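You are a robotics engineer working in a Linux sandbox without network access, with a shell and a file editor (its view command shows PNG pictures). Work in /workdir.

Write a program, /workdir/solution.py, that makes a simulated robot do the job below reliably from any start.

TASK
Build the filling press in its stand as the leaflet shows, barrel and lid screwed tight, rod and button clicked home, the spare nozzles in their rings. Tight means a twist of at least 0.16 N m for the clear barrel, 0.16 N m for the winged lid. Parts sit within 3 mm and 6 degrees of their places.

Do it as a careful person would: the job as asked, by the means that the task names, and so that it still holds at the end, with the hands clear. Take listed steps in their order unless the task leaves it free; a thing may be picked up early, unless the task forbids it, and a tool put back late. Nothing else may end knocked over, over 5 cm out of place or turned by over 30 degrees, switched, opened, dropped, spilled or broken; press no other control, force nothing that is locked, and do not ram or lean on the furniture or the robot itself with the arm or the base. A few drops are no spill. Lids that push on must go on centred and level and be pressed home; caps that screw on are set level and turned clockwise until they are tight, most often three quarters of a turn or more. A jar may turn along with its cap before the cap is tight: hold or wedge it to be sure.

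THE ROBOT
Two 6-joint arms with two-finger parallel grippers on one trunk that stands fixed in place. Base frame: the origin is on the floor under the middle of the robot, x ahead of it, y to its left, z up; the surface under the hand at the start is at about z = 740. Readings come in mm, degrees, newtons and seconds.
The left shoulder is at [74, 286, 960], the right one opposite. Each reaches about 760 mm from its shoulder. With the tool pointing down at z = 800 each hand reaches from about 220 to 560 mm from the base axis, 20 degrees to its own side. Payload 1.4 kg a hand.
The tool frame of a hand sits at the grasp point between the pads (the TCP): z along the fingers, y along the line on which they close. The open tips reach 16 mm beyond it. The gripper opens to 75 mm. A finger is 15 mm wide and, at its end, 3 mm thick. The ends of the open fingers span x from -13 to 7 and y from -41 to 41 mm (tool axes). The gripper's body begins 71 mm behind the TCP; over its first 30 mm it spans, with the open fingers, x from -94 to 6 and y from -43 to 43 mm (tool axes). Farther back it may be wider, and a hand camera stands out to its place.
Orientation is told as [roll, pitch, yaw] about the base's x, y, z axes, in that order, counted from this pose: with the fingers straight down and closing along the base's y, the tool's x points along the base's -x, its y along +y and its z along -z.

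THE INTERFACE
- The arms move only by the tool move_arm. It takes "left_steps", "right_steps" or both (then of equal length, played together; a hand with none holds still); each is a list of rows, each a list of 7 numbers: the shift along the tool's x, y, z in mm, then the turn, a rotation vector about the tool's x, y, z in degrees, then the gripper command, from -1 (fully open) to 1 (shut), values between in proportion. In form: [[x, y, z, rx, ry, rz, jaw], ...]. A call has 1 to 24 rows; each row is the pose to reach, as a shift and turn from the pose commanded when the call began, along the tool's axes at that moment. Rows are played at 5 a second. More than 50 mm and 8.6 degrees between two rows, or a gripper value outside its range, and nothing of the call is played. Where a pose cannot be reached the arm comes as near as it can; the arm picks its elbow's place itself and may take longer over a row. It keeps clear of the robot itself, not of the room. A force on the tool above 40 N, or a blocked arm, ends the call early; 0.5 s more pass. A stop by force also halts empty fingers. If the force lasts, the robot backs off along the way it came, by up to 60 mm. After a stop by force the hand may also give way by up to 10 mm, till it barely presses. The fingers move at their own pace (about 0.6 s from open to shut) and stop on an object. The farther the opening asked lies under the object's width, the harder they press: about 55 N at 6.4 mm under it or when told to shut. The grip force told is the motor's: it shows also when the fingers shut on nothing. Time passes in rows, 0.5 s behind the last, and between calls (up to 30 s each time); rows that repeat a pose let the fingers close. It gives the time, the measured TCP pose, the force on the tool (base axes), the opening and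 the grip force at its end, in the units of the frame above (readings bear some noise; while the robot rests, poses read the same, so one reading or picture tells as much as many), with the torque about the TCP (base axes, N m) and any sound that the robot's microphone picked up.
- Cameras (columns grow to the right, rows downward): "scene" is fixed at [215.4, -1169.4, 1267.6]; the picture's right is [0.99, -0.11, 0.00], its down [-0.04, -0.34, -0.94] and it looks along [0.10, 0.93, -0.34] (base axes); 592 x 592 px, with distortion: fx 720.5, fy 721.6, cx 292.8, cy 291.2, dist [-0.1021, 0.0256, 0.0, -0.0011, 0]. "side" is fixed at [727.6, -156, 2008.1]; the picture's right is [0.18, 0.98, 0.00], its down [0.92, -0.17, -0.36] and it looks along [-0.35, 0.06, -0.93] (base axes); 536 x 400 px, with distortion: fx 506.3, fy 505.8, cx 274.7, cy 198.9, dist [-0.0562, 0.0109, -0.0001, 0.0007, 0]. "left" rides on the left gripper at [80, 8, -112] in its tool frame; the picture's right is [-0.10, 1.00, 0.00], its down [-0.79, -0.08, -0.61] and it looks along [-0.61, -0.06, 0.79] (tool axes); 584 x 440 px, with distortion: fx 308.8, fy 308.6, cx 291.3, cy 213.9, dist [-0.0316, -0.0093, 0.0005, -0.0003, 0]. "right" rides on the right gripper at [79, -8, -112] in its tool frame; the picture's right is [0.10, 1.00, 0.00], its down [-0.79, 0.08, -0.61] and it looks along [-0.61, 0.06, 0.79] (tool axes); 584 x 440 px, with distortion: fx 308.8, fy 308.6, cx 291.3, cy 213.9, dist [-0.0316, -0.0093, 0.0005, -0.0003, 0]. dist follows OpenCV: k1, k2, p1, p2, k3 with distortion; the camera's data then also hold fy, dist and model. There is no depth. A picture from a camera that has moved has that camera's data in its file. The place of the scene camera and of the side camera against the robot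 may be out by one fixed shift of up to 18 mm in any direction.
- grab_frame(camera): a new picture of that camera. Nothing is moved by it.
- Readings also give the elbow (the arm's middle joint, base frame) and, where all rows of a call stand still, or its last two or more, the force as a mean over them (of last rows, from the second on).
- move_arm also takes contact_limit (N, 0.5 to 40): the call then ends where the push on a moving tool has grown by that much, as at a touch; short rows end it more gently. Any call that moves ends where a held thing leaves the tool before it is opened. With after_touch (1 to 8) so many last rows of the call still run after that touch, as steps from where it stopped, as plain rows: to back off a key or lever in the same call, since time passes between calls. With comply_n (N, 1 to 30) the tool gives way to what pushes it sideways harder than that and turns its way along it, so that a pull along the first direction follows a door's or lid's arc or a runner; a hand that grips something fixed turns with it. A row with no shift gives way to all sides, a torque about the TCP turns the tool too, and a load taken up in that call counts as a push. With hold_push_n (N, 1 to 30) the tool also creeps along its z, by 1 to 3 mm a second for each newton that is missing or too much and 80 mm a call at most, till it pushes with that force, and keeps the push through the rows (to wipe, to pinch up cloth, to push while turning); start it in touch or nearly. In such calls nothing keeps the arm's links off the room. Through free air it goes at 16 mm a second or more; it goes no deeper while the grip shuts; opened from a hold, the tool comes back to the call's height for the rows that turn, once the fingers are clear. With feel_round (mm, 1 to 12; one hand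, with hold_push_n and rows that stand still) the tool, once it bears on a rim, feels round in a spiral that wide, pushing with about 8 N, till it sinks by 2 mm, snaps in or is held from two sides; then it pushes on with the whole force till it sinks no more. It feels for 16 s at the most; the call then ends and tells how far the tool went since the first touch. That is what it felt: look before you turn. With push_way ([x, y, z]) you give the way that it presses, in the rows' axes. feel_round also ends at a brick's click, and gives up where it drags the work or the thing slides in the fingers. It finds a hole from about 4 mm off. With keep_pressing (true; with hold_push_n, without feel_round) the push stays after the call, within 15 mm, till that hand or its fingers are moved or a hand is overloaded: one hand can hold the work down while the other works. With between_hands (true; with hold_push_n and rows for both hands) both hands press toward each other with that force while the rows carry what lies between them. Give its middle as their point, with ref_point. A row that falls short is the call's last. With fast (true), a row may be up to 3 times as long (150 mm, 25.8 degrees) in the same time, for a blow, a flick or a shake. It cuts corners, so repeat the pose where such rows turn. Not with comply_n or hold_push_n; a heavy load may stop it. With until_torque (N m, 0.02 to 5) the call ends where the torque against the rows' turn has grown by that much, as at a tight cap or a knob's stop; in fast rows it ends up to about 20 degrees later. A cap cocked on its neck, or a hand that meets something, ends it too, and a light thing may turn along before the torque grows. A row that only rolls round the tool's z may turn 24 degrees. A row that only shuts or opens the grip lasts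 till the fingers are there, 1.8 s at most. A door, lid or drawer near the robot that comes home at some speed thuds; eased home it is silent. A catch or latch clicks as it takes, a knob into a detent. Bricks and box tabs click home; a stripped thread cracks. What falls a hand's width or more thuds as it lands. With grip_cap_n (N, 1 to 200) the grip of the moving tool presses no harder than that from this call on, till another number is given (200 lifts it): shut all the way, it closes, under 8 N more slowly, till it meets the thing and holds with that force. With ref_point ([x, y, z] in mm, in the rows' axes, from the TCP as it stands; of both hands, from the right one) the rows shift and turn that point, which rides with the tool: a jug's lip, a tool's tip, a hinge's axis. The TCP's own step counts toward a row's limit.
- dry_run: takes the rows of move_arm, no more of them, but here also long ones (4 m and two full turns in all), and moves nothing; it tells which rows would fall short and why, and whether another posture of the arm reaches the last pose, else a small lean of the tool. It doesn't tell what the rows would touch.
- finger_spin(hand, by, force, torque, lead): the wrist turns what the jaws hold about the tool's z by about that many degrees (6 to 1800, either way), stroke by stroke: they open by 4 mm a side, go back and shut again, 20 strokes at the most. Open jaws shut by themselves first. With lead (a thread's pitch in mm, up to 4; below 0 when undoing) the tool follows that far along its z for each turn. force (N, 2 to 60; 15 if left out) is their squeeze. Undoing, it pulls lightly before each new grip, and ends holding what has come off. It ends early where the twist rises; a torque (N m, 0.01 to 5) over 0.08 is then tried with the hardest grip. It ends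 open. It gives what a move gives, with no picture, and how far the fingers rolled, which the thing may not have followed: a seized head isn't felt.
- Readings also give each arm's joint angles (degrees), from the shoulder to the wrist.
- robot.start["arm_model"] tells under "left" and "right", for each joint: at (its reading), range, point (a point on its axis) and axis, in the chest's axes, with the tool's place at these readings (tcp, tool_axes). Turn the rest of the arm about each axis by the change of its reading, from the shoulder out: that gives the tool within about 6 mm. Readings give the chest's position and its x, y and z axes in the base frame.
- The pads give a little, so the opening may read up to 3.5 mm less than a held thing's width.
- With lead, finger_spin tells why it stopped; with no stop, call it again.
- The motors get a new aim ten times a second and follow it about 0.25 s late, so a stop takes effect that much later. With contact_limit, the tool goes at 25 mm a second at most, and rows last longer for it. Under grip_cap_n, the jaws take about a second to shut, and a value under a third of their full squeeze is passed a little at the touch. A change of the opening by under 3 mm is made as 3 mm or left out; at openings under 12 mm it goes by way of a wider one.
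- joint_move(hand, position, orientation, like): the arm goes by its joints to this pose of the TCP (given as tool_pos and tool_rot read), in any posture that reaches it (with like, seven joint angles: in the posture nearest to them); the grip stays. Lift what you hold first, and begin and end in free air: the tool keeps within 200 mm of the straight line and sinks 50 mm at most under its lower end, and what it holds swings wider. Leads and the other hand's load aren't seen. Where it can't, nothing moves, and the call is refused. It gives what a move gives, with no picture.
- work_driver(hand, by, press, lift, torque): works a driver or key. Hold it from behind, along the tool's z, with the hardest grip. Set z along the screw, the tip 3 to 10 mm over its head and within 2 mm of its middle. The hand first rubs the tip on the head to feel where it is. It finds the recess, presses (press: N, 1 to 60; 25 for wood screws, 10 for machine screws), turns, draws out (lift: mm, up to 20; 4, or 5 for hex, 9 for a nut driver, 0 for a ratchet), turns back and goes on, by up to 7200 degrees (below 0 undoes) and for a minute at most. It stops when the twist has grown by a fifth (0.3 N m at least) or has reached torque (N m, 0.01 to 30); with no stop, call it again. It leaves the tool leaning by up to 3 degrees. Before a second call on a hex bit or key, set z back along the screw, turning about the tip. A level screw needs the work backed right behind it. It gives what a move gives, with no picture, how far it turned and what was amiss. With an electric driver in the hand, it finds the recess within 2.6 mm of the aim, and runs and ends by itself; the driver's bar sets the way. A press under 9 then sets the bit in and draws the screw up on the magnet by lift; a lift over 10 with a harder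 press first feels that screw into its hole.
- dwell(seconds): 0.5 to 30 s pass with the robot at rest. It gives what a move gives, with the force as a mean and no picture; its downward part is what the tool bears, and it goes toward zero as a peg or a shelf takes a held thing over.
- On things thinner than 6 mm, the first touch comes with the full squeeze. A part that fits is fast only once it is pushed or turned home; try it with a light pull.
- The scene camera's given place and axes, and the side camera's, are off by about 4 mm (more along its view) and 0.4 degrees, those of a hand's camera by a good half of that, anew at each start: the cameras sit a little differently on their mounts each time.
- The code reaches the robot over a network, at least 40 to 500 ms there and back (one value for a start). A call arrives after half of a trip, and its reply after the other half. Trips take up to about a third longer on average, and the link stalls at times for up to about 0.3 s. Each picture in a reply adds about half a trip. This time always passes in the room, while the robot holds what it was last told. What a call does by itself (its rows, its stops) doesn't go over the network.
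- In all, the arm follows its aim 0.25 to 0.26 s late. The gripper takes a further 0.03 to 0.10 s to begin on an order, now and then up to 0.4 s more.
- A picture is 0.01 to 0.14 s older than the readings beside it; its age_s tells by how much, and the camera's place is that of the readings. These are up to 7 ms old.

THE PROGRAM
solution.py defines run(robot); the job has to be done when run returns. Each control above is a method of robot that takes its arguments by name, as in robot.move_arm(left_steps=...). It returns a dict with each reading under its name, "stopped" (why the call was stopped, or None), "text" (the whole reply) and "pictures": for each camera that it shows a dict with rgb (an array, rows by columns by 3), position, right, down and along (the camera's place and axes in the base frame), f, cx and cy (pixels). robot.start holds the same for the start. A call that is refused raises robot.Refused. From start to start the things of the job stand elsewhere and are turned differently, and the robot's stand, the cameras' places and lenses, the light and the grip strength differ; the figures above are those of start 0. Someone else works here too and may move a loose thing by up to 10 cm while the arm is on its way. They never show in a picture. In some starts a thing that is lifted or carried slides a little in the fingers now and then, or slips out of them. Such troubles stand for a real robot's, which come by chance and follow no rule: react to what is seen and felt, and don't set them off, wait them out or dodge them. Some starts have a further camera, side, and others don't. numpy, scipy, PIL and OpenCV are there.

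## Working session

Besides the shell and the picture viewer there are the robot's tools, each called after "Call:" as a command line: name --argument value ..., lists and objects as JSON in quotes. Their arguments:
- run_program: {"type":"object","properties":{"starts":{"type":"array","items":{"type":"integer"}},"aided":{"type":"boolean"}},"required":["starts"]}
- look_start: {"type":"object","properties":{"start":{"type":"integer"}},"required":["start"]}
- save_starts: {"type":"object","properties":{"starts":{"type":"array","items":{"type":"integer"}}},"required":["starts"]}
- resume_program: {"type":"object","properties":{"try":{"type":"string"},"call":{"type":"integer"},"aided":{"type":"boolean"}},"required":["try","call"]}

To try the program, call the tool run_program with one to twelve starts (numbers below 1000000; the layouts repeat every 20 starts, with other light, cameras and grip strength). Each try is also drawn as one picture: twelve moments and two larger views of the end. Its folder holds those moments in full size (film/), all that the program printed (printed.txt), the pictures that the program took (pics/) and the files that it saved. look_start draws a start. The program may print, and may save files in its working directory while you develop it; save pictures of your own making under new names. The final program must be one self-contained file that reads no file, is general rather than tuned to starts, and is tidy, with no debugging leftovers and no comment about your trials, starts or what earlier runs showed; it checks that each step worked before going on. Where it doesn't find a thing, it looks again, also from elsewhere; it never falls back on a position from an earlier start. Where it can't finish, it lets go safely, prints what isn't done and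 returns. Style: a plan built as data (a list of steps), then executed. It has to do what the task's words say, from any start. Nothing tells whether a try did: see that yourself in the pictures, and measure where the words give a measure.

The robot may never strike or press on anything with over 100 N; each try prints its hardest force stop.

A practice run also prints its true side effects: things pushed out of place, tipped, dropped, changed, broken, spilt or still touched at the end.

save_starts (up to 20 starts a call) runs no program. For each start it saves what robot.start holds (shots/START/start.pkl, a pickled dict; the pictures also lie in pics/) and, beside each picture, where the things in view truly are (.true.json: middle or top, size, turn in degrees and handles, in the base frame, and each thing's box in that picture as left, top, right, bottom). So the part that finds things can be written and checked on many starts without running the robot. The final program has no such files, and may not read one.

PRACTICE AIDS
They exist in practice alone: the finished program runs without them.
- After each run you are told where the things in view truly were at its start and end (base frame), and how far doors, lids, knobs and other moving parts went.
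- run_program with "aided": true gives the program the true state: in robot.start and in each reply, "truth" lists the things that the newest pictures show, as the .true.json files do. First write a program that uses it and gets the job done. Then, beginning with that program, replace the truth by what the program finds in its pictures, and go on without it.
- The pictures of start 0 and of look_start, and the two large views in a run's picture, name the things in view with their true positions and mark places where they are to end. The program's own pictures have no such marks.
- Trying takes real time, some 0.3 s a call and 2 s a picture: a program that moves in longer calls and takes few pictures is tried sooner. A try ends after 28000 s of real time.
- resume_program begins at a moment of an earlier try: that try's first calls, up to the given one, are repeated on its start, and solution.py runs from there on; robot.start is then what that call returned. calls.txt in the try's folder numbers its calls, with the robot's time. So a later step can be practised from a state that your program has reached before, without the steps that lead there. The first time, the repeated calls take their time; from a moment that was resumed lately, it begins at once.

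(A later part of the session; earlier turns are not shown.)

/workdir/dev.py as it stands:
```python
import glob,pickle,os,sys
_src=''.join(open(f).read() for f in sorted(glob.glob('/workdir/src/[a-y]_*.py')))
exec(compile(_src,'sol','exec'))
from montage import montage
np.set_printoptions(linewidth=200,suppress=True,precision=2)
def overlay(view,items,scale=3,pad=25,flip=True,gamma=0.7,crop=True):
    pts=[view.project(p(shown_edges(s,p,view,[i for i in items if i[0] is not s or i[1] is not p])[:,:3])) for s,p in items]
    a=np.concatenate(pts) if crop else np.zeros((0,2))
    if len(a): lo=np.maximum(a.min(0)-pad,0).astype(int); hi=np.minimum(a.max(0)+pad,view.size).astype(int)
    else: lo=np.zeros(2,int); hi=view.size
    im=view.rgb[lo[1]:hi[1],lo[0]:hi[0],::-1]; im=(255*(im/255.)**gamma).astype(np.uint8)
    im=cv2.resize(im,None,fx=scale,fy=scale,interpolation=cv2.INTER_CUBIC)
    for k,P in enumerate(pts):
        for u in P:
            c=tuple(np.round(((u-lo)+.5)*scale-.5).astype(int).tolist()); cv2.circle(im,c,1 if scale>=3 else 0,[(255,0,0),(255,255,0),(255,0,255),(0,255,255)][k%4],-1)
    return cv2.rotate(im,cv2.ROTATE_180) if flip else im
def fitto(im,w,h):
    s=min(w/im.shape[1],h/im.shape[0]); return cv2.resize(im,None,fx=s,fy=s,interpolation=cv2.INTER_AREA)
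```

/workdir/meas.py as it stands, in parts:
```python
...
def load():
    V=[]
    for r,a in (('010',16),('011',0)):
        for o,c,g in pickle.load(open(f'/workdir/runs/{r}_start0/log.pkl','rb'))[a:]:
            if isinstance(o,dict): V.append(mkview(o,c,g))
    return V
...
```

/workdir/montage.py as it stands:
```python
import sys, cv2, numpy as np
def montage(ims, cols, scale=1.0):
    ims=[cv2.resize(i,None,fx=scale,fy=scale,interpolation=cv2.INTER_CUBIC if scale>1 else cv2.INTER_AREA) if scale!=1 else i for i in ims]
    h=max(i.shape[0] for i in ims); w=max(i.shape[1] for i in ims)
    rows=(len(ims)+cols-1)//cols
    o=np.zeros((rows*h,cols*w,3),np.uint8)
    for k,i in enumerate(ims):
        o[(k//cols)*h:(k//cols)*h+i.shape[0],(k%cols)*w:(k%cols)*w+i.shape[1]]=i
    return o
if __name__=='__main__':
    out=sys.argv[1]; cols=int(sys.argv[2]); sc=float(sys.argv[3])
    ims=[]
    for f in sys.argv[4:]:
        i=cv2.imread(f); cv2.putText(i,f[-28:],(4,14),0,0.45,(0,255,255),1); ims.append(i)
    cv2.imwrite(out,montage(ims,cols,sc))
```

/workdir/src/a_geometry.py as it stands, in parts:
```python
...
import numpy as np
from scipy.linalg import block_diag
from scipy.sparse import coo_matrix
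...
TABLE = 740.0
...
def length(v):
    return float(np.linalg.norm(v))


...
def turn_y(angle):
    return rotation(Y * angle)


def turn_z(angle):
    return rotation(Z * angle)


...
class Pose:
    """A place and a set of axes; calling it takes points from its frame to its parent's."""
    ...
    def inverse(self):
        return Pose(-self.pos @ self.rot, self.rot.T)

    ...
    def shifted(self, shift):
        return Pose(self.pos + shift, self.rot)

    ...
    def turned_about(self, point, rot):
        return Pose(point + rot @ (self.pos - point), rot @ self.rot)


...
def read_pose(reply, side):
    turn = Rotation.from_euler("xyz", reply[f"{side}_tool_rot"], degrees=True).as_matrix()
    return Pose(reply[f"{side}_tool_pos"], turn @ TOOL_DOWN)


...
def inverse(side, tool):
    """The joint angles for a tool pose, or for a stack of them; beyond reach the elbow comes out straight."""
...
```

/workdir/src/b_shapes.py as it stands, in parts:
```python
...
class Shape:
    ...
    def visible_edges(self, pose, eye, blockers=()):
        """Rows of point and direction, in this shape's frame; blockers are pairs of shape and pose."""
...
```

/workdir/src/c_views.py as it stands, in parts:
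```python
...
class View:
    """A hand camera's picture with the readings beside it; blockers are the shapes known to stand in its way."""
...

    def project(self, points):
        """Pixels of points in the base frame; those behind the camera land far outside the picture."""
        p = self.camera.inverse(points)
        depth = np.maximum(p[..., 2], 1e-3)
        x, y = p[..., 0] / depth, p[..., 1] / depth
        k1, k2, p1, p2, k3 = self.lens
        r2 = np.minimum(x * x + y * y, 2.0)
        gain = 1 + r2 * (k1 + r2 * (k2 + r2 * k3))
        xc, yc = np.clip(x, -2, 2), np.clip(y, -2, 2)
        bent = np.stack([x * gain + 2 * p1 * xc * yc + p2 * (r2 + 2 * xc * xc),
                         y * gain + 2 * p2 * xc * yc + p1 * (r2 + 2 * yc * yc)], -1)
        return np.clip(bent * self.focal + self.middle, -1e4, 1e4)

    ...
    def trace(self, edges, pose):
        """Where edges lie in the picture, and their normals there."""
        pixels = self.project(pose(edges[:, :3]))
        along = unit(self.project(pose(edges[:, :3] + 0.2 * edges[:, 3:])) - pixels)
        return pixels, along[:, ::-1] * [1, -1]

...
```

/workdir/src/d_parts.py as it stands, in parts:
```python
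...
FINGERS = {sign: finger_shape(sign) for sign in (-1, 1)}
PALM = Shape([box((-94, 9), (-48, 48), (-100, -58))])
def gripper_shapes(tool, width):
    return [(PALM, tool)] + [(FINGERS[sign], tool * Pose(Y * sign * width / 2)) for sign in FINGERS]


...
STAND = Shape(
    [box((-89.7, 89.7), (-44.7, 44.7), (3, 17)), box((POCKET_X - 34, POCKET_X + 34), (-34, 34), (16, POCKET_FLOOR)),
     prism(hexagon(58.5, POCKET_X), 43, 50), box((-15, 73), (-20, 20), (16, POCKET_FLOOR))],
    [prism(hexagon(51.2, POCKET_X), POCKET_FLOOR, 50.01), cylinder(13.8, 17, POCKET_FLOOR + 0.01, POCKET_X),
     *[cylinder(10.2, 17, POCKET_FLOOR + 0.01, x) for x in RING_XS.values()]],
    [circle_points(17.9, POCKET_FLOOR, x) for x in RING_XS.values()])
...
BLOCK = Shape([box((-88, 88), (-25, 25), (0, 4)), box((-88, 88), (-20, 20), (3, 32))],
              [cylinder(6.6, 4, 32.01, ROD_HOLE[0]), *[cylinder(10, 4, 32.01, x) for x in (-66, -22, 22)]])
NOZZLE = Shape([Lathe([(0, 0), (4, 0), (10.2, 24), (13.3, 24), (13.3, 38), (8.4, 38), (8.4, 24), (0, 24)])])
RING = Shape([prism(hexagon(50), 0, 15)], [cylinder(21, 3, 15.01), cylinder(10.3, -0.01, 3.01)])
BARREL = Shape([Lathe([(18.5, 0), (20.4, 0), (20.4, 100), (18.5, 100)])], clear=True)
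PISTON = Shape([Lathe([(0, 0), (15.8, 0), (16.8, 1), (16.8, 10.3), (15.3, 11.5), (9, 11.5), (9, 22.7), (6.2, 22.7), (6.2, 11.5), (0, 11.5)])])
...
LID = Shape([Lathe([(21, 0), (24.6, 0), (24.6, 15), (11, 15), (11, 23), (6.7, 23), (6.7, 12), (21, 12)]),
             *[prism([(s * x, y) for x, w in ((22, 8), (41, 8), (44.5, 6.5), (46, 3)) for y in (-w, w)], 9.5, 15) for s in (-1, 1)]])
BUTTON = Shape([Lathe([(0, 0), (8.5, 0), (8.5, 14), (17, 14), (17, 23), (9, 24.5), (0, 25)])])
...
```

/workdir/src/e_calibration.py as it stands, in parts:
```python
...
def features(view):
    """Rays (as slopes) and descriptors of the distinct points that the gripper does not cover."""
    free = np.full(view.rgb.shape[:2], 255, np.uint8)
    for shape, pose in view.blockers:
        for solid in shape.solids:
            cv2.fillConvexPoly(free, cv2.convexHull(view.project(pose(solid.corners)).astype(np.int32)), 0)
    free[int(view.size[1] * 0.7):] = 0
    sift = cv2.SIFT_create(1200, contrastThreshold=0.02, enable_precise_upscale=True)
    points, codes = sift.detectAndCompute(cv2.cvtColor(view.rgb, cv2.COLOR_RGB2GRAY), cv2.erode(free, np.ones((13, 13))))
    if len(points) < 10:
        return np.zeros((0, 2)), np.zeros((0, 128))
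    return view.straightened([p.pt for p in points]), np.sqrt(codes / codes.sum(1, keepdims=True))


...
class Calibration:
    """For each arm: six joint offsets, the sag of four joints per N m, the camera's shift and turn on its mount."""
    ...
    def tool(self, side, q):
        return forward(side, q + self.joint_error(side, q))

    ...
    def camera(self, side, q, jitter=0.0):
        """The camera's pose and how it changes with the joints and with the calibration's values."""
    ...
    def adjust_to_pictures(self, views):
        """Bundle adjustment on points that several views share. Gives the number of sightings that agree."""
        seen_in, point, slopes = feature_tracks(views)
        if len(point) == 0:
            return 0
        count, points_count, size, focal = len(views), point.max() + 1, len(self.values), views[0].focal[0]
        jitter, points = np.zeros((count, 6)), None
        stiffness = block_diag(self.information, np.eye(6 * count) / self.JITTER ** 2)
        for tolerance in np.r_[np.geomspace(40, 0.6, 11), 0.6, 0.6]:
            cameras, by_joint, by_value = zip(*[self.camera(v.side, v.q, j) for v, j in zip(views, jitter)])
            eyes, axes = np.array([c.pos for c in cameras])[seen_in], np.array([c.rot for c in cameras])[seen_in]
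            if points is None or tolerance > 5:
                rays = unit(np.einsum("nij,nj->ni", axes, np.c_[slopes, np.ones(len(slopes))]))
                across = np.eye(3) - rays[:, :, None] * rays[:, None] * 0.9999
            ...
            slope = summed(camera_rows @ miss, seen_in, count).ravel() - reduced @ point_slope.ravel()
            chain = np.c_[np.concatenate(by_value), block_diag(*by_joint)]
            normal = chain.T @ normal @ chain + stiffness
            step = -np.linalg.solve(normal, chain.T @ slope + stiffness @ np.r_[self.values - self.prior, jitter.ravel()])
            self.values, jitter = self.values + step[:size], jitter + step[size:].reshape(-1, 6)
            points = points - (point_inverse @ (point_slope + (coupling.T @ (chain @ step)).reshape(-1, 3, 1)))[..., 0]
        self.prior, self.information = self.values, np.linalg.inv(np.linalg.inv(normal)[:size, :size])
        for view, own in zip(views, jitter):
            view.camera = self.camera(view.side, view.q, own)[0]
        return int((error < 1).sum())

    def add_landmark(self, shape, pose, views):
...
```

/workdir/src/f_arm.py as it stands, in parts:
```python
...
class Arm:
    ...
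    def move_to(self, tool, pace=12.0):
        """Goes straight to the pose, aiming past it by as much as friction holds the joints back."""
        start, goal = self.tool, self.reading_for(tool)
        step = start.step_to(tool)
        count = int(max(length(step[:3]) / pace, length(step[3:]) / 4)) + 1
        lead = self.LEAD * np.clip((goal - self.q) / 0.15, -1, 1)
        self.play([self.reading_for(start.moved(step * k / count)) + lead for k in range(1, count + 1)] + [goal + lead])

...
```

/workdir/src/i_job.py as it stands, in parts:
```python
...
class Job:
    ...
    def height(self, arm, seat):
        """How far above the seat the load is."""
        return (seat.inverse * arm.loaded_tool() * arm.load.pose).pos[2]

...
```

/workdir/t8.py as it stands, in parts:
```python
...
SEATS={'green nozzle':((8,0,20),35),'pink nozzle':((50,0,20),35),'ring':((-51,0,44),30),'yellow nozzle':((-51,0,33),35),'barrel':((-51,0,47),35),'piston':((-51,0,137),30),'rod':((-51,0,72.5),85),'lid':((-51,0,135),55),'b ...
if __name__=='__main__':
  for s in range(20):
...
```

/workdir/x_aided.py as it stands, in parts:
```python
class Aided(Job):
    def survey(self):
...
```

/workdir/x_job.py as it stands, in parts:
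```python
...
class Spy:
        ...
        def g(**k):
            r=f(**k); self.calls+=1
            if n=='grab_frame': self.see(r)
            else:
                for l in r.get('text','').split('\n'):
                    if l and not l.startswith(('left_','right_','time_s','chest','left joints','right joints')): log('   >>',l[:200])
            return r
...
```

```bash
cd /workdir && cat > showv.py <<'E'
from dev import *
def loadv(f):
    tag,side,q,cam,bl,pic,png,items,truth=pickle.load(open(f,'rb'))
    pic['rgb']=cv2.imdecode(png,1); v=View(pic,side,q,Pose(*cam),[(s,Pose(*p)) for s,p in zip([PALM,FINGERS[-1],FINGERS[1]],bl)])
    return v,[(globals()[n],Pose(p,r)) for n,p,r in items],truth
if __name__=='__main__':
    d=sys.argv[1]; full=sys.argv[2]=='f'; ims=[]
    for k in sys.argv[3:]:
        for f in sorted(glob.glob(f'runs/{d}/v{k}*.pkl' if '_' in k else f'runs/{d}/v{k}_*.pkl'))[:1]:
            v,items,_=loadv(f); im=fitto(overlay(v,items,scale=2 if full else 3,crop=not full,pad=30),440 if full else 330,330)
            c=np.zeros((330,440 if full else 330,3),np.uint8); c[:im.shape[0],:im.shape[1]]=im[:330,:c.shape[1]]; cv2.putText(c,os.path.basename(f)[:-4],(3,12),0,.45,(255,255,255)); ims.append(c)
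    n=3 if full else 4
    while len(ims)%n and len(ims)>n: ims.append(ims[0]*0)
    cv2.imwrite('v/s.png',np.vstack([np.hstack(ims[i:i+n]) for i in range(0,len(ims),n)]))
E
sed -n '/===== barrel/,$p' runs/020_start1/log.txt | cut -c1-170 | head -40; echo; sed -n '/===== pink/,$p' runs/020_start5/log.txt | cut -c1-170| head -8; head -11 runs/020_start5/log.txt
```

```text
171 ===== barrel
171 take barrel right tilt 45 70 [521.1  -99.02 760.  ] to goal
174   measure barrel 0.54 456 [-3.07 -4.59 -1.11  0.05 -0.02  0.08]
174 LOCATE barrel [521.1  -99.02 760.  ] ([504.0, -146.0, 760.0], [740.0, 781.0], -110.0, 90)
177 take barrel right tilt 45 70 [521.1  -99.02 760.  ] to goal
180   measure barrel 0.54 450 [-3.26 -5.13 -1.08  0.01 -0.    0.2 ]
180 LOCATE barrel [521.1  -99.02 760.  ] ([504.0, -146.0, 760.0], [740.0, 781.0], -110.0, 90)
183 take barrel right tilt 45 70 [521.1  -99.02 760.  ] to goal
186   measure barrel 0.53 456 [-3.9  -3.82 -1.3   0.05 -0.02  0.33]
186 LOCATE barrel [521.1  -99.02 760.  ] ([504.0, -146.0, 760.0], [740.0, 781.0], -110.0, 90)
189 take barrel right tilt 45 70 [521.1  -99.02 760.  ] to goal
192   measure barrel 0.56 450 [-3.22 -4.93 -0.93  0.   -0.    0.25]
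197   grip [ 1.35 -0.29  1.04 -0.03 -0.2   0.07] 40.3
200   in hand 0.67 454 [26.1   0.11 31.2  -0.42 22.85 -0.43]
203   in hand 0.45 454 [-0.63 -0.09  0.19  0.04 -0.38  0.08]
203   measure stand 0.75 1119 [ 1.74  1.23 -0.07  0.04  0.09  0.05]
209    over at [ 0.2 -1.3 16.1] lean [ 0.2 -0.3] yaw -0.1 F [-0.6  0.4  0.9]
210    touch at [-1.3  0.9  6.4] lean [0.2 0.3] yaw 0.0 F [ 0.   0.2 -0.4]
211    rocked at [-1.7  2.1  4.4] lean [1.  0.5] yaw 0.1 F [-0.4  0.3 -1.7]
212    pushed at [-1.7  0.9  4.6] lean [0.5 0.2] yaw 0.2 F [-0.2  0.4 -2.6]
212   turned 0.0 []
215   stroke right 30 70
218   measure stand 0.75 537 [ 0.65 -2.98 -1.13 -0.    0.19  0.23]
222   grip [-0.39 -0.51 -0.65 -0.1  -0.09 -0.08] 0.0
222 Traceback (most recent call last):
  File "solution.py", line 1525, in run
    log('=====',step.part); j.fit_part(step); log('truth',SPY.tr(step.part))
                            ~~~~~~~~~~^^^^^^
  File "solution.py", line 1438, in fit_part
    self.screw(step, thing, seat)
    ~~~~~~~~~~^^^^^^^^^^^^^^^^^^^
  File "solution.py", line 1419, in screw
    self.close_on(thing, Pose(seat(Z * height), grasp.site.pose.rot), grasp)
    ~~~~~~~~~~~~~^^^^^^^^^^^^^^^^^^^^^^^^^^^^^^^^^^^^^^^^^^^^^^^^^^^^^^^^^^^
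  File "solution.py", line 1229, in close_on
    raise Trouble(f"the fingers missed the {thing.name}")
<run_path>.Trouble: the fingers missed the barrel


102 ===== pink nozzle
102 take pink nozzle left tilt 37 26.5 [606.66 189.61 740.  ] to goal
106   measure pink nozzle 0.4 166 [-7.66  3.81  0.4   0.05  0.04 -6.  ]
106 LOCATE pink nozzle [606.66 189.61 740.  ] ([608.0, 182.0, 759.0], [740.0, 778.0], 43.0, 0)
109 take pink nozzle left tilt 37 26.5 [608. 182. 740.] to goal
112   measure pink nozzle 0.27 168 [ 4.46  7.18  0.13 -0.01  0.02  6.  ]
112 LOCATE pink nozzle [608. 182. 740.] ([608.0, 182.0, 759.0], [740.0, 778.0], 43.0, 0)
115 take pink nozzle left tilt 37 26.5 [608. 182. 740.] to goal
76 sift 2602
76 stand 12 [-8.66  4.8   0.5 ]
76 green nozzle 11 [-7.99  7.28 -0.15]
76 pink nozzle 0 [-1.34  7.61  0.06]
76 yellow nozzle 13 [-10.92   8.03  -4.86]
76 ring 19 [-7.17  8.31  0.9 ]
76 piston 16 [-3.09  7.44 10.12]
76 rod 7 [-2.24  8.36  0.49]
76 lid 11 [-4.92  6.    0.66]
76 button 1 [0.26 8.41 6.07]
76 ===== green nozzle
```

```bash
cd /workdir && python3 showv.py 020_start1 f 192 200 203_hand && cp v/s.png v/s1.png && python3 showv.py 020_start5 f 106 112 81 && python3 -c "
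import cv2,numpy as np
a,b=cv2.imread('v/s1.png'),cv2.imread('v/s.png'); b=np.pad(b,((0,0),(0,a.shape[1]-b.shape[1]),(0,0))); cv2.imwrite('v/s.png',np.vstack([a,b]))"; ls runs/020_start5 | head -20
```

```text
calls.txt
film
film.png
log.txt
pics
printed.txt
solution.py
survey.pkl
v102_check_green-nozzle.pkl
v102_measure_stand.pkl
v106_measure_pink-nozzle.pkl
v112_measure_pink-nozzle.pkl
v118_measure_pink-nozzle.pkl
v124_measure_pink-nozzle.pkl
v130_measure_pink-nozzle.pkl
v80_measure_green-nozzle.pkl
v89_hand_.pkl
v92_hand_.pkl
v92_measure_stand.pkl
```

View /workdir/v/s.png

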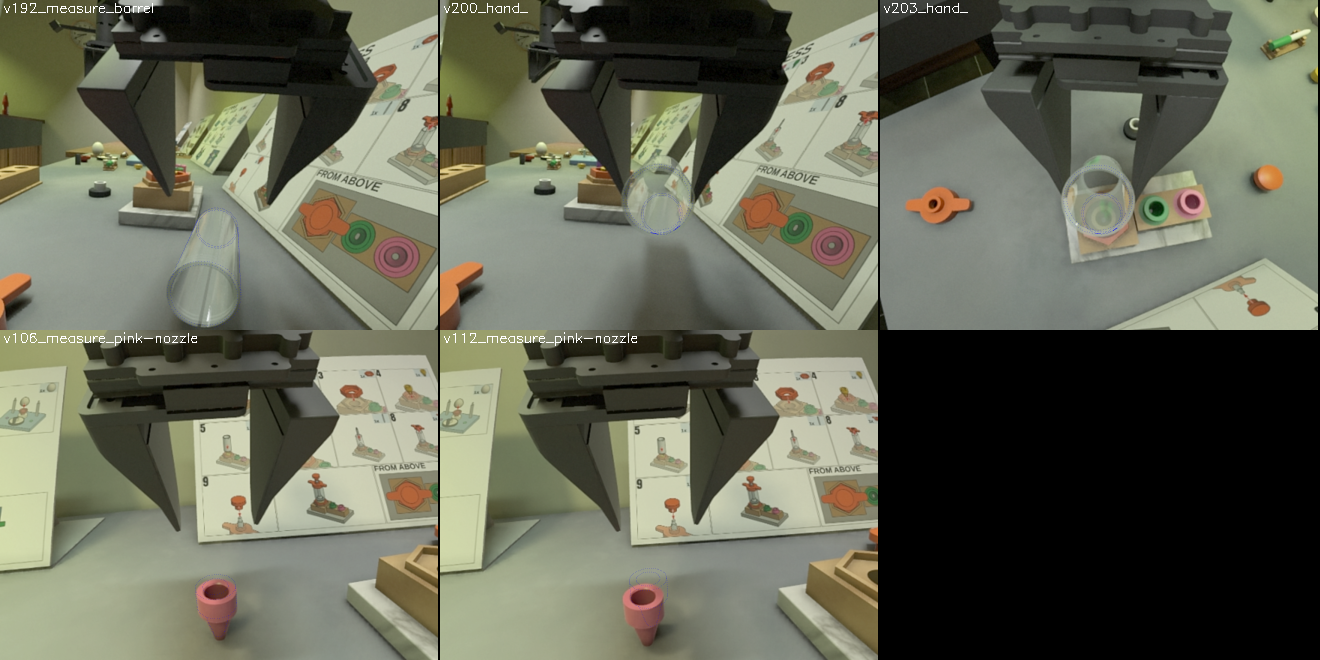

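```bash
cd /workdir && python3 - <<'E'
s=open('src/e_calibration.py').read()
s=s.replace('''    free = np.full(view.rgb.shape[:2], 255, np.uint8)
    for shape, pose in view.blockers:
        for solid in shape.solids:
            cv2.fillConvexPoly(free, cv2.convexHull(view.project(pose(solid.corners)).astype(np.int32)), 0)
    free[int(view.size[1] * 0.7):] = 0
''','')
s=s.replace("cv2.erode(free, np.ones((13, 13))))","view.uncovered())")
s=s.replace('''        """Bundle adjustment on points that several views share. Gives the number of sightings that agree."""''','''        """Bundle adjustment on points that several views share. Gives those of the points that are well fixed."""''')
s=s.replace("            return 0\n","            return np.zeros((0, 3))\n")
s=s.replace('''            view.camera = self.camera(view.side, view.q, own)[0]
        return int((error < 1).sum())
''','''            view.move_to(self.camera(view.side, view.q, own)[0])
        agreeing = np.bincount(point, error < 1)
        return points[(agreeing >= 3) & (agreeing == np.bincount(point)) & (np.trace(point_inverse, axis1=1, axis2=2) < 6 ** 2)]
''')
open('src/e_calibration.py','w').write(s)
s=open('src/c_views.py').read()
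s=s.replace('''    def project(self, points):''','''    def move_to(self, camera):
        """Takes a better estimate of where the camera was."""
        self.blockers = [(shape, camera * self.camera.inverse * pose) for shape, pose in self.blockers]
        self.camera = camera

    def uncovered(self):
        """A mask of the pixels that the hand does not cover."""
        mask = np.ones(self.rgb.shape[:2], np.uint8)
        for shape, pose in self.blockers:
            for solid in shape.solids:
                cv2.fillConvexPoly(mask, cv2.convexHull(self.project(pose(solid.corners)).astype(np.int32)), 0)
        mask[int(self.size[1] * 0.7):] = 0
        return cv2.erode(mask, np.ones((13, 13)))

    def project(self, points):''')
open('src/c_views.py','w').write(s)
s=open('src/a_geometry.py').read()
s=s.replace("from scipy.linalg","from scipy.fft import fft2, ifft2\nfrom scipy.linalg")
open('src/a_geometry.py','w').write(s)
E
cat > src/h_find.py <<'E'
# ---------------------------------------------------------------- finding things on the table

class EdgeMap:
    """The edges of several views, laid on level planes over the table. A level edge shows sharply on the plane at its height."""
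    CORNER, CELL, CELLS = np.array([140.0, -440.0, TABLE]), 2.0, (360, 480)
    LOWEST, LAYER, LAYERS = -9.0, 3.0, 23
    COARSE = 8

    def __init__(self, views):
        rows, columns = (np.arange(n // self.COARSE) * self.COARSE + (self.COARSE - 1) / 2 for n in self.CELLS)
        plane = self.CORNER + self.CELL * (rows[:, None, None] * X + columns[:, None] * Y)
        sums = np.zeros((self.LAYERS, *self.CELLS, 3), np.float32)
        for view in views:
            image = self.level_edges(view)
            nearness = np.clip((620 - np.linalg.norm(plane - view.camera.pos, axis=2)) / 200, 0, 1)
            for k, total in enumerate(sums):
                coarse = np.dstack([view.project(plane + Z * (self.LOWEST + k * self.LAYER)), nearness]).astype(np.float32)
                fine = cv2.resize(coarse, self.CELLS[::-1])
                total += cv2.remap(image, np.ascontiguousarray(fine[..., :2]), None, cv2.INTER_LINEAR) * fine[..., 2:]
        self.spectra = fft2((sums[..., 0] + 1j * sums[..., 1]) / (sums[..., 2] + 0.5))

    @staticmethod
    def level_edges(view):
        """For each pixel the twofold heading that its edge would have if it were level, and whether the pixel counts."""
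        lines = cv2.GaussianBlur(view.lines, (0, 0), 0.8)
        strength, angle = np.hypot(lines[..., 0], lines[..., 1]), np.arctan2(lines[..., 1], lines[..., 0]) / 2
        x, y = np.meshgrid(*((np.arange(n) - c) / f for n, c, f in zip(view.size, view.middle, view.focal)))
        normals = np.dstack([np.cos(angle), np.sin(angle), -x * np.cos(angle) - y * np.sin(angle)]) @ view.camera.rot.T
        heading = 2 * np.arctan2(normals[..., 1], normals[..., 0])
        image = np.dstack([strength * np.cos(heading), strength * np.sin(heading), np.ones_like(x)])
        return (image * view.uncovered()[..., None]).astype(np.float32)

    def scores(self, shape, pose, lifts):
        """How well the shape's upper edges fit when it is moved to each cell, and lifted by each number of layers."""
        edges = shape.visible_edges(pose, Z * 5000)
        points, ways = pose(edges[:, :3]), edges[:, 3:] @ pose.rot.T
        level = abs(ways[:, 2]) < 0.6
        points, marks = points[level], -np.exp(2j * np.arctan2(ways[level, 1], ways[level, 0])) / level.sum()
        layers = np.round((points[:, 2] - TABLE - self.LOWEST) / self.LAYER).astype(int)
        cells = np.round(points[:, :2] / self.CELL).astype(int)
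        total = np.zeros((len(lifts), *self.CELLS), np.complex64)
        for layer in np.unique(layers[layers + max(lifts) < self.LAYERS]):
            pattern = np.zeros(self.CELLS, np.complex64)
            np.add.at(pattern, tuple(cells[layers == layer].T), marks[layers == layer])
            total += self.spectra[layer + np.array(lifts)] * fft2(pattern).conj()
        return ifft2(total).real

    def candidates(self, shape, poses, count, lifts=(0,)):
        """The best places for a shape that rests in one of the poses, which are given over the origin."""
        best, which = np.full(self.CELLS, -1, np.float32), np.zeros(self.CELLS, int)
        for k, pose in enumerate(poses):
            for j, scores in enumerate(self.scores(shape, pose, lifts)):
                which[scores > best] = k * len(lifts) + j
                best = np.maximum(best, scores)
        peaks = np.argwhere(best == cv2.dilate(best, np.ones((11, 11))))
        found = []
        for cell in peaks[np.argsort(-best[tuple(peaks.T)])[:count]]:
            k, j = divmod(which[tuple(cell)], len(lifts))
            found.append((poses[k].shifted([*(self.CORNER[:2] + cell * self.CELL), lifts[j] * self.LAYER]), best[tuple(cell)]))
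        return found


E
cat > surv.py <<'E'
from dev import *
import json,time
NAMES={'press stand':'stand','drying block':'block','nozzle ring':'ring','clear barrel':'barrel','plunger rod':'rod','winged lid':'lid','thumb button':'button','piston':'piston','green nozzle':'green nozzle','pink nozzle':'pink nozzle','yellow nozzle':'yellow nozzle'}
def rawsurvey(d):
    if os.path.exists(d+'/log.pkl'):
        start,log=pickle.load(open(d+'/log.pkl','rb')); T={}
        for r in [start]+[g for *_,g in log]:
            for t in r.get('truth',[]): T[NAMES.get(t['name'],t['name'])]=t
        R=[(s,inverse(s,read_pose(o,s)),g['pictures'][s]) for s,aim,o1,o,g in log]
    else: R,start,T=pickle.load(open(d+'/survey.pkl','rb'))
    if not T:
        for f in glob.glob(f"shots/{int(d.split('start')[1])%20}/pics/*.true.json"):
            j=json.load(open(f)); j=j.get('things',j) if isinstance(j,dict) else j
            for t in j: T[NAMES.get(t['name'],t['name'])]=t
    cal=Calibration(start)
    return cal,[View(p,s,q,cal.camera(s,q)[0],gripper_shapes(cal.tool(s,q),75)) for s,q,p in R],T
def loadsurvey(d):
    cal,V,T=rawsurvey(d); f=d+'/cal2.pkl'
    if os.path.exists(f):
        cal.values,cal.information,cams,pts=pickle.load(open(f,'rb')); cal.prior=cal.values
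        for v,c in zip(V,cams): v.move_to(Pose(*c))
    else:
        pts=cal.adjust_to_pictures(V); pickle.dump((cal.values,cal.information,[(v.camera.pos,v.camera.rot) for v in V],pts),open(f,'wb'))
    return cal,V,T,pts
def tmid(t): return np.array(t['centre'],float)+(turn_z(t['yaw'])@[10,0,0] if 'stand' in t['name'] else 0)
DIRS=[f'runs/012_start{k}' for k in range(10)]+['runs/015_start0','runs/020_start1','runs/020_start5']
def lying(shape,lean):
    p=Pose(rot=turn_y(lean)); pts=p(np.concatenate([s.corners for s in shape.solids])); c=p(shape.centre)
    return p.shifted([-c[0],-c[1],TABLE-pts[:,2].min()])
def yaws(p,period,step): return [p.turned_about(Z*0,turn_z(a)) for a in np.arange(0,period,step)]
E
cat > t9.py <<'E'
from surv import *
UP=Pose(Z*TABLE)
for d in DIRS[int(sys.argv[1]):int(sys.argv[2])]:
    cal,V,T,pts=loadsurvey(d); t0=time.time(); E=EdgeMap(V); t1=time.time(); out=[]
    for name,shape,poses in [('stand',STAND,yaws(UP,360,3)),('block',BLOCK,yaws(UP,360,3)),('ring',RING,yaws(UP,60,6)),('lid',LID,yaws(UP,180,6)),('button',BUTTON,[UP]),('piston',PISTON,[UP]),('green nozzle',NOZZLE,[UP]),('pink nozzle',NOZZLE,[UP]),('yellow nozzle',NOZZLE,[UP] if T['yellow nozzle']['tilt']<30 else yaws(lying(NOZZLE,69),360,10)),('barrel',BARREL,yaws(lying(BARREL,90),180,4))]:
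        c=E.candidates(shape,poses,30,(-2,-1,0,1,2)); dist=[length((p(shape.centre)-tmid(T[name]))[:2]) for p,s in c]; k=int(np.argmin(dist))
        out.append(f"{name[:4]} #{k} {c[k][1]:.2f}/{c[0 if k else 1][1]:.2f} d{dist[k]:.0f} z{c[k][0].pos[2]-poses[0].pos[2]:.0f}")
    print(d[-10:],len(pts),'|'.join(out),round(t1-t0),round(time.time()-t1),flush=True)
E
(python3 t9.py 0 7 > v/a.txt 2>&1 & python3 t9.py 7 13 > v/b.txt 2>&1; wait; cat v/a.txt v/b.txt)
```

```text
012_start0 407 stan #0 0.48/0.26 d2 z-6|bloc #0 0.37/0.30 d2 z-3|ring #0 0.65/0.27 d2 z-3|lid #0 0.46/0.25 d3 z-3|butt #0 0.59/0.50 d1 z-3|pist #0 0.41/0.37 d4 z-6|gree #2 0.39/0.43 d2 z-6|pink #1 0.41/0.43 d2 z-3|yell #0 0.43/0.41 d2 z-3|barr #0 0.38/0.34 d4 z-6 3 10
012_start1 440 stan #0 0.44/0.25 d4 z-6|bloc #0 0.39/0.30 d4 z0|ring #0 0.57/0.28 d4 z0|lid #0 0.51/0.25 d5 z0|butt #0 0.52/0.41 d6 z-3|pist #0 0.45/0.30 d5 z0|gree #2 0.41/0.49 d4 z-3|pink #1 0.42/0.49 d5 z-3|yell #0 0.49/0.42 d4 z-3|barr #0 0.33/0.33 d4 z-3 3 11
012_start2 454 stan #0 0.39/0.20 d4 z-6|bloc #0 0.49/0.38 d6 z-6|ring #0 0.62/0.28 d8 z-6|lid #0 0.44/0.24 d8 z-6|butt #0 0.49/0.43 d9 z-6|pist #0 0.45/0.38 d7 z-6|gree #1 0.45/0.46 d6 z-6|pink #0 0.46/0.45 d8 z-6|yell #0 0.41/0.38 d5 z-3|barr #2 0.36/0.39 d6 z-6 3 11
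012_start3 397 stan #0 0.45/0.24 d2 z-6|bloc #0 0.53/0.39 d3 z-6|ring #0 0.65/0.32 d3 z-6|lid #0 0.55/0.25 d4 z-6|butt #0 0.61/0.43 d3 z-6|pist #0 0.45/0.39 d3 z-6|gree #2 0.47/0.51 d4 z-6|pink #0 0.51/0.48 d4 z-3|yell #1 0.48/0.51 d5 z-6|barr #2 0.34/0.41 d1 z-6 3 10
012_start4 311 stan #0 0.42/0.23 d17 z-6|bloc #0 0.41/0.30 d17 z-3|ring #0 0.41/0.21 d15 z-6|lid #0 0.46/0.17 d17 z-3|butt #0 0.55/0.32 d13 z-3|pist #0 0.38/0.29 d18 z-6|gree #2 0.39/0.45 d15 z-3|pink #1 0.39/0.45 d16 z-6|yell #0 0.45/0.39 d19 z-3|barr #8 0.24/0.32 d14 z-3 4 10
012_start5 470 stan #0 0.38/0.20 d14 z-6|bloc #0 0.49/0.36 d11 z-6|ring #0 0.60/0.28 d13 z-6|lid #0 0.52/0.23 d9 z-6|butt #2 0.45/0.47 d12 z-6|pist #1 0.37/0.38 d7 z-6|gree #0 0.53/0.36 d11 z-6|pink #2 0.34/0.53 d13 z3|yell #1 0.36/0.53 d13 z-6|barr #1 0.38/0.39 d9 z-6 3 10
012_start6 402 stan #0 0.49/0.26 d13 z-3|bloc #0 0.48/0.35 d14 z0|ring #0 0.58/0.28 d12 z0|lid #0 0.52/0.23 d10 z0|butt #0 0.55/0.44 d15 z-3|pist #0 0.41/0.32 d16 z-3|gree #0 0.50/0.47 d15 z0|pink #2 0.40/0.50 d11 z0|yell #1 0.47/0.50 d13 z0|barr #4 0.31/0.39 d12 z-3 3 10
012_start7 439 stan #0 0.48/0.26 d7 z-6|bloc #0 0.49/0.38 d6 z0|ring #0 0.62/0.29 d10 z-6|lid #0 0.50/0.22 d6 z-6|butt #0 0.59/0.48 d6 z-3|pist #0 0.49/0.42 d4 z-3|gree #1 0.45/0.46 d8 z-3|pink #2 0.44/0.46 d10 z-6|yell #0 0.46/0.45 d5 z0|barr #1 0.37/0.40 d4 z0 3 10
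012_start8 283 stan #0 0.50/0.28 d6 z-3|bloc #0 0.44/0.35 d6 z-6|ring #0 0.57/0.28 d7 z-6|lid #0 0.49/0.23 d7 z-6|butt #0 0.56/0.42 d6 z-6|pist #0 0.51/0.34 d7 z-3|gree #1 0.42/0.47 d7 z-3|pink #0 0.47/0.42 d8 z0|yell #1 0.36/0.36 d7 z-3|barr #2 0.32/0.42 d9 z-6 3 12
012_start9 273 stan #0 0.47/0.25 d16 z-3|bloc #0 0.45/0.36 d10 z0|ring #0 0.60/0.31 d10 z0|lid #0 0.56/0.26 d17 z0|butt #0 0.63/0.49 d15 z0|pist #0 0.45/0.36 d13 z0|gree #1 0.44/0.48 d11 z3|pink #2 0.38/0.48 d13 z3|yell #0 0.48/0.44 d10 z0|barr #1 0.37/0.39 d19 z0 3 11
015_start0 453 stan #0 0.49/0.27 d2 z-6|bloc #0 0.42/0.33 d2 z-3|ring #0 0.64/0.30 d2 z-6|lid #0 0.48/0.24 d4 z-3|butt #0 0.63/0.46 d1 z-6|pist #0 0.42/0.38 d3 z-6|gree #2 0.42/0.50 d4 z-6|pink #1 0.46/0.50 d2 z-3|yell #0 0.50/0.46 d2 z-6|barr #1 0.37/0.38 d4 z-6 3 11
020_start1 416 stan #0 0.48/0.28 d2 z-3|bloc #0 0.41/0.31 d3 z0|ring #0 0.60/0.28 d1 z0|lid #0 0.53/0.26 d2 z0|butt #0 0.55/0.44 d4 z-3|pist #0 0.47/0.33 d4 z0|gree #2 0.42/0.55 d2 z0|pink #1 0.46/0.55 d4 z0|yell #0 0.55/0.46 d2 z0|barr #0 0.40/0.33 d3 z-3 3 10
020_start5 432 stan #0 0.38/0.21 d17 z-6|bloc #0 0.48/0.35 d12 z-6|ring #0 0.57/0.31 d12 z-6|lid #0 0.49/0.25 d10 z-6|butt #4 0.43/0.60 d16 z-6|pist #2 0.35/0.38 d8 z-6|gree #0 0.52/0.35 d11 z-6|pink #3 0.33/0.52 d13 z0|yell #2 0.35/0.52 d13 z0|barr #0 0.40/0.40 d9 z-6 3 12
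```

```bash
cd /workdir && ls -la . src bak runs | head -120 && wc -l src/*.py x_*.py && cat mk.sh
```

```text
.:
total 220
drwxr-xr-x  9 agent agent  4096 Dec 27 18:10 .
drwxr-xr-x 22 root  root   4096 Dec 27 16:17 ..
-rw-r--r--  1 agent agent    25 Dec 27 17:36 .gitignore
drwxr-xr-x  3 agent agent  4096 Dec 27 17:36 bak
-rw-r--r--  1 agent agent  1198 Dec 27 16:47 dev.py
-rw-r--r--  1 agent agent  2026 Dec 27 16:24 kin.py
-rw-r--r--  1 agent agent  1177 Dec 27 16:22 lib0.py
-rw-r--r--  1 agent agent   536 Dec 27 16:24 lib1.py
-rw-r--r--  1 agent agent  1532 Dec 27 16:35 lib2.py
-rw-r--r--  1 agent agent     0 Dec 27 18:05 log.txt
-rw-r--r--  1 agent agent  4104 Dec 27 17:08 meas.py
-rwxr-xr-x  1 agent agent    68 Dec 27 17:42 mk.sh
-rw-r--r--  1 agent agent   734 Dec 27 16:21 montage.py
drwxr-xr-x  2 agent agent  4096 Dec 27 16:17 pics
drwxr-xr-x 32 agent agent  4096 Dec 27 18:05 runs
-rw-r--r--  1 agent agent  3583 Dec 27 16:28 sfm.py
drwxr-xr-x 22 agent agent  4096 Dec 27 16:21 shots
-rw-r--r--  1 agent agent   995 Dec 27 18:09 showv.py
-rw-r--r--  1 agent agent 76547 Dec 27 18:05 solution.py
drwxr-xr-x  2 agent agent  4096 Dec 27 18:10 src
drwxr-xr-x  3 agent agent  4096 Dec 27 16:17 start0
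-rw-r--r--  1 agent agent  1949 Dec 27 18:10 surv.py
-rw-r--r--  1 agent agent  1304 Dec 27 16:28 t1.py
-rw-r--r--  1 agent agent  2690 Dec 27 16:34 t2.py
-rw-r--r--  1 agent agent  4094 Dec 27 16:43 t3.py
-rw-r--r--  1 agent agent   413 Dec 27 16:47 t4.py
-rw-r--r--  1 agent agent  1659 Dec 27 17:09 t5.py
-rw-r--r--  1 agent agent  1504 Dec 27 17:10 t6.py
-rw-r--r--  1 agent agent  1100 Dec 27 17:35 t7.py
-rw-r--r--  1 agent agent  2216 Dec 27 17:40 t8.py
-rw-r--r--  1 agent agent   928 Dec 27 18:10 t9.py
drwxr-xr-x  2 agent agent  4096 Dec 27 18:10 v
-rw-r--r--  1 agent agent  2398 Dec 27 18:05 x_aided.py
-rw-r--r--  1 agent agent  1158 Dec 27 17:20 x_fric.py
-rw-r--r--  1 agent agent  2373 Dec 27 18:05 x_job.py
-rw-r--r--  1 agent agent  1259 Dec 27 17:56 x_run.py
-rw-r--r--  1 agent agent  1153 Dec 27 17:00 x_survey.py

bak:
total 24
drwxr-xr-x 3 agent agent 4096 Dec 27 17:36 .
drwxr-xr-x 9 agent agent 4096 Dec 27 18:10 ..
-rw-r--r-- 1 agent agent 3912 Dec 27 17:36 a_broken.py
-rw-r--r-- 1 agent agent 7577 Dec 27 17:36 fric_solution.py
drwxr-xr-x 2 agent agent 4096 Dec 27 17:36 src0

runs:
total 128
drwxr-xr-x 32 agent agent 4096 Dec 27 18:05 .
drwxr-xr-x  9 agent agent 4096 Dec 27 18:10 ..
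drwxr-xr-x  3 agent agent 4096 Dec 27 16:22 002_start4
drwxr-xr-x  4 agent agent 4096 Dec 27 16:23 003_start0
drwxr-xr-x  4 agent agent 4096 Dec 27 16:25 004_start0
drwxr-xr-x  4 agent agent 4096 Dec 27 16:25 005_start0
drwxr-xr-x  4 agent agent 4096 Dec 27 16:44 006_start0
drwxr-xr-x  4 agent agent 4096 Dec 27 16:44 006_start19
drwxr-xr-x  4 agent agent 4096 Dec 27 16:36 007_start0
drwxr-xr-x  4 agent agent 4096 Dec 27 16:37 008_start0
drwxr-xr-x  4 agent agent 4096 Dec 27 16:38 009_start0
drwxr-xr-x  4 agent agent 4096 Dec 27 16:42 010_start0
drwxr-xr-x  4 agent agent 4096 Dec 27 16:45 011_start0
drwxr-xr-x  4 agent agent 4096 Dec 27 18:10 012_start0
drwxr-xr-x  4 agent agent 4096 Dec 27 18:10 012_start1
drwxr-xr-x  4 agent agent 4096 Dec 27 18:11 012_start2
drwxr-xr-x  4 agent agent 4096 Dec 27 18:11 012_start3
drwxr-xr-x  4 agent agent 4096 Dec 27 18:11 012_start4
drwxr-xr-x  4 agent agent 4096 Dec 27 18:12 012_start5
drwxr-xr-x  4 agent agent 4096 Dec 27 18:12 012_start6
drwxr-xr-x  4 agent agent 4096 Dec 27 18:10 012_start7
drwxr-xr-x  4 agent agent 4096 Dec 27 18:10 012_start8
drwxr-xr-x  4 agent agent 4096 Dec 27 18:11 012_start9
drwxr-xr-x  4 agent agent 4096 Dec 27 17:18 013_start3
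drwxr-xr-x  4 agent agent 4096 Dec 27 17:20 014_start3
drwxr-xr-x  4 agent agent 4096 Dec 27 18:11 015_start0
drwxr-xr-x  4 agent agent 4096 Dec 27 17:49 016_start0
drwxr-xr-x  4 agent agent 4096 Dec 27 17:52 017_start0
drwxr-xr-x  4 agent agent 4096 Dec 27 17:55 018_start0
drwxr-xr-x  4 agent agent 4096 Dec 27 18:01 019_start0
drwxr-xr-x  4 agent agent 4096 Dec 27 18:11 020_start1
drwxr-xr-x  4 agent agent 4096 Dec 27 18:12 020_start5

src:
total 96
drwxr-xr-x 2 agent agent  4096 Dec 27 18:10 .
drwxr-xr-x 9 agent agent  4096 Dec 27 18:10 ..
-rw-r--r-- 1 agent agent  6428 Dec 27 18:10 a_geometry.py
-rw-r--r-- 1 agent agent  6644 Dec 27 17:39 b_shapes.py
-rw-r--r-- 1 agent agent  8572 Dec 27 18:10 c_views.py
-rw-r--r-- 1 agent agent  3921 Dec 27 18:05 d_parts.py
-rw-r--r-- 1 agent agent 11308 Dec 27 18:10 e_calibration.py
-rw-r--r-- 1 agent agent  5696 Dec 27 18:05 f_arm.py
-rw-r--r-- 1 agent agent 11621 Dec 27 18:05 g_space.py
-rw-r--r-- 1 agent agent  3915 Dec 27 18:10 h_find.py
-rw-r--r-- 1 agent agent 18146 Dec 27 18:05 i_job.py
  192 src/a_geometry.py
  147 src/b_shapes.py
  161 src/c_views.py
   72 src/d_parts.py
  195 src/e_calibration.py
  117 src/f_arm.py
  236 src/g_space.py
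   62 src/h_find.py
  342 src/i_job.py
   39 x_aided.py
   20 x_fric.py
   39 x_job.py
   16 x_run.py
   20 x_survey.py
 1658 total
#!/bin/bash
cat /workdir/src/[a-y]_*.py "$@" > /workdir/solution.py
```

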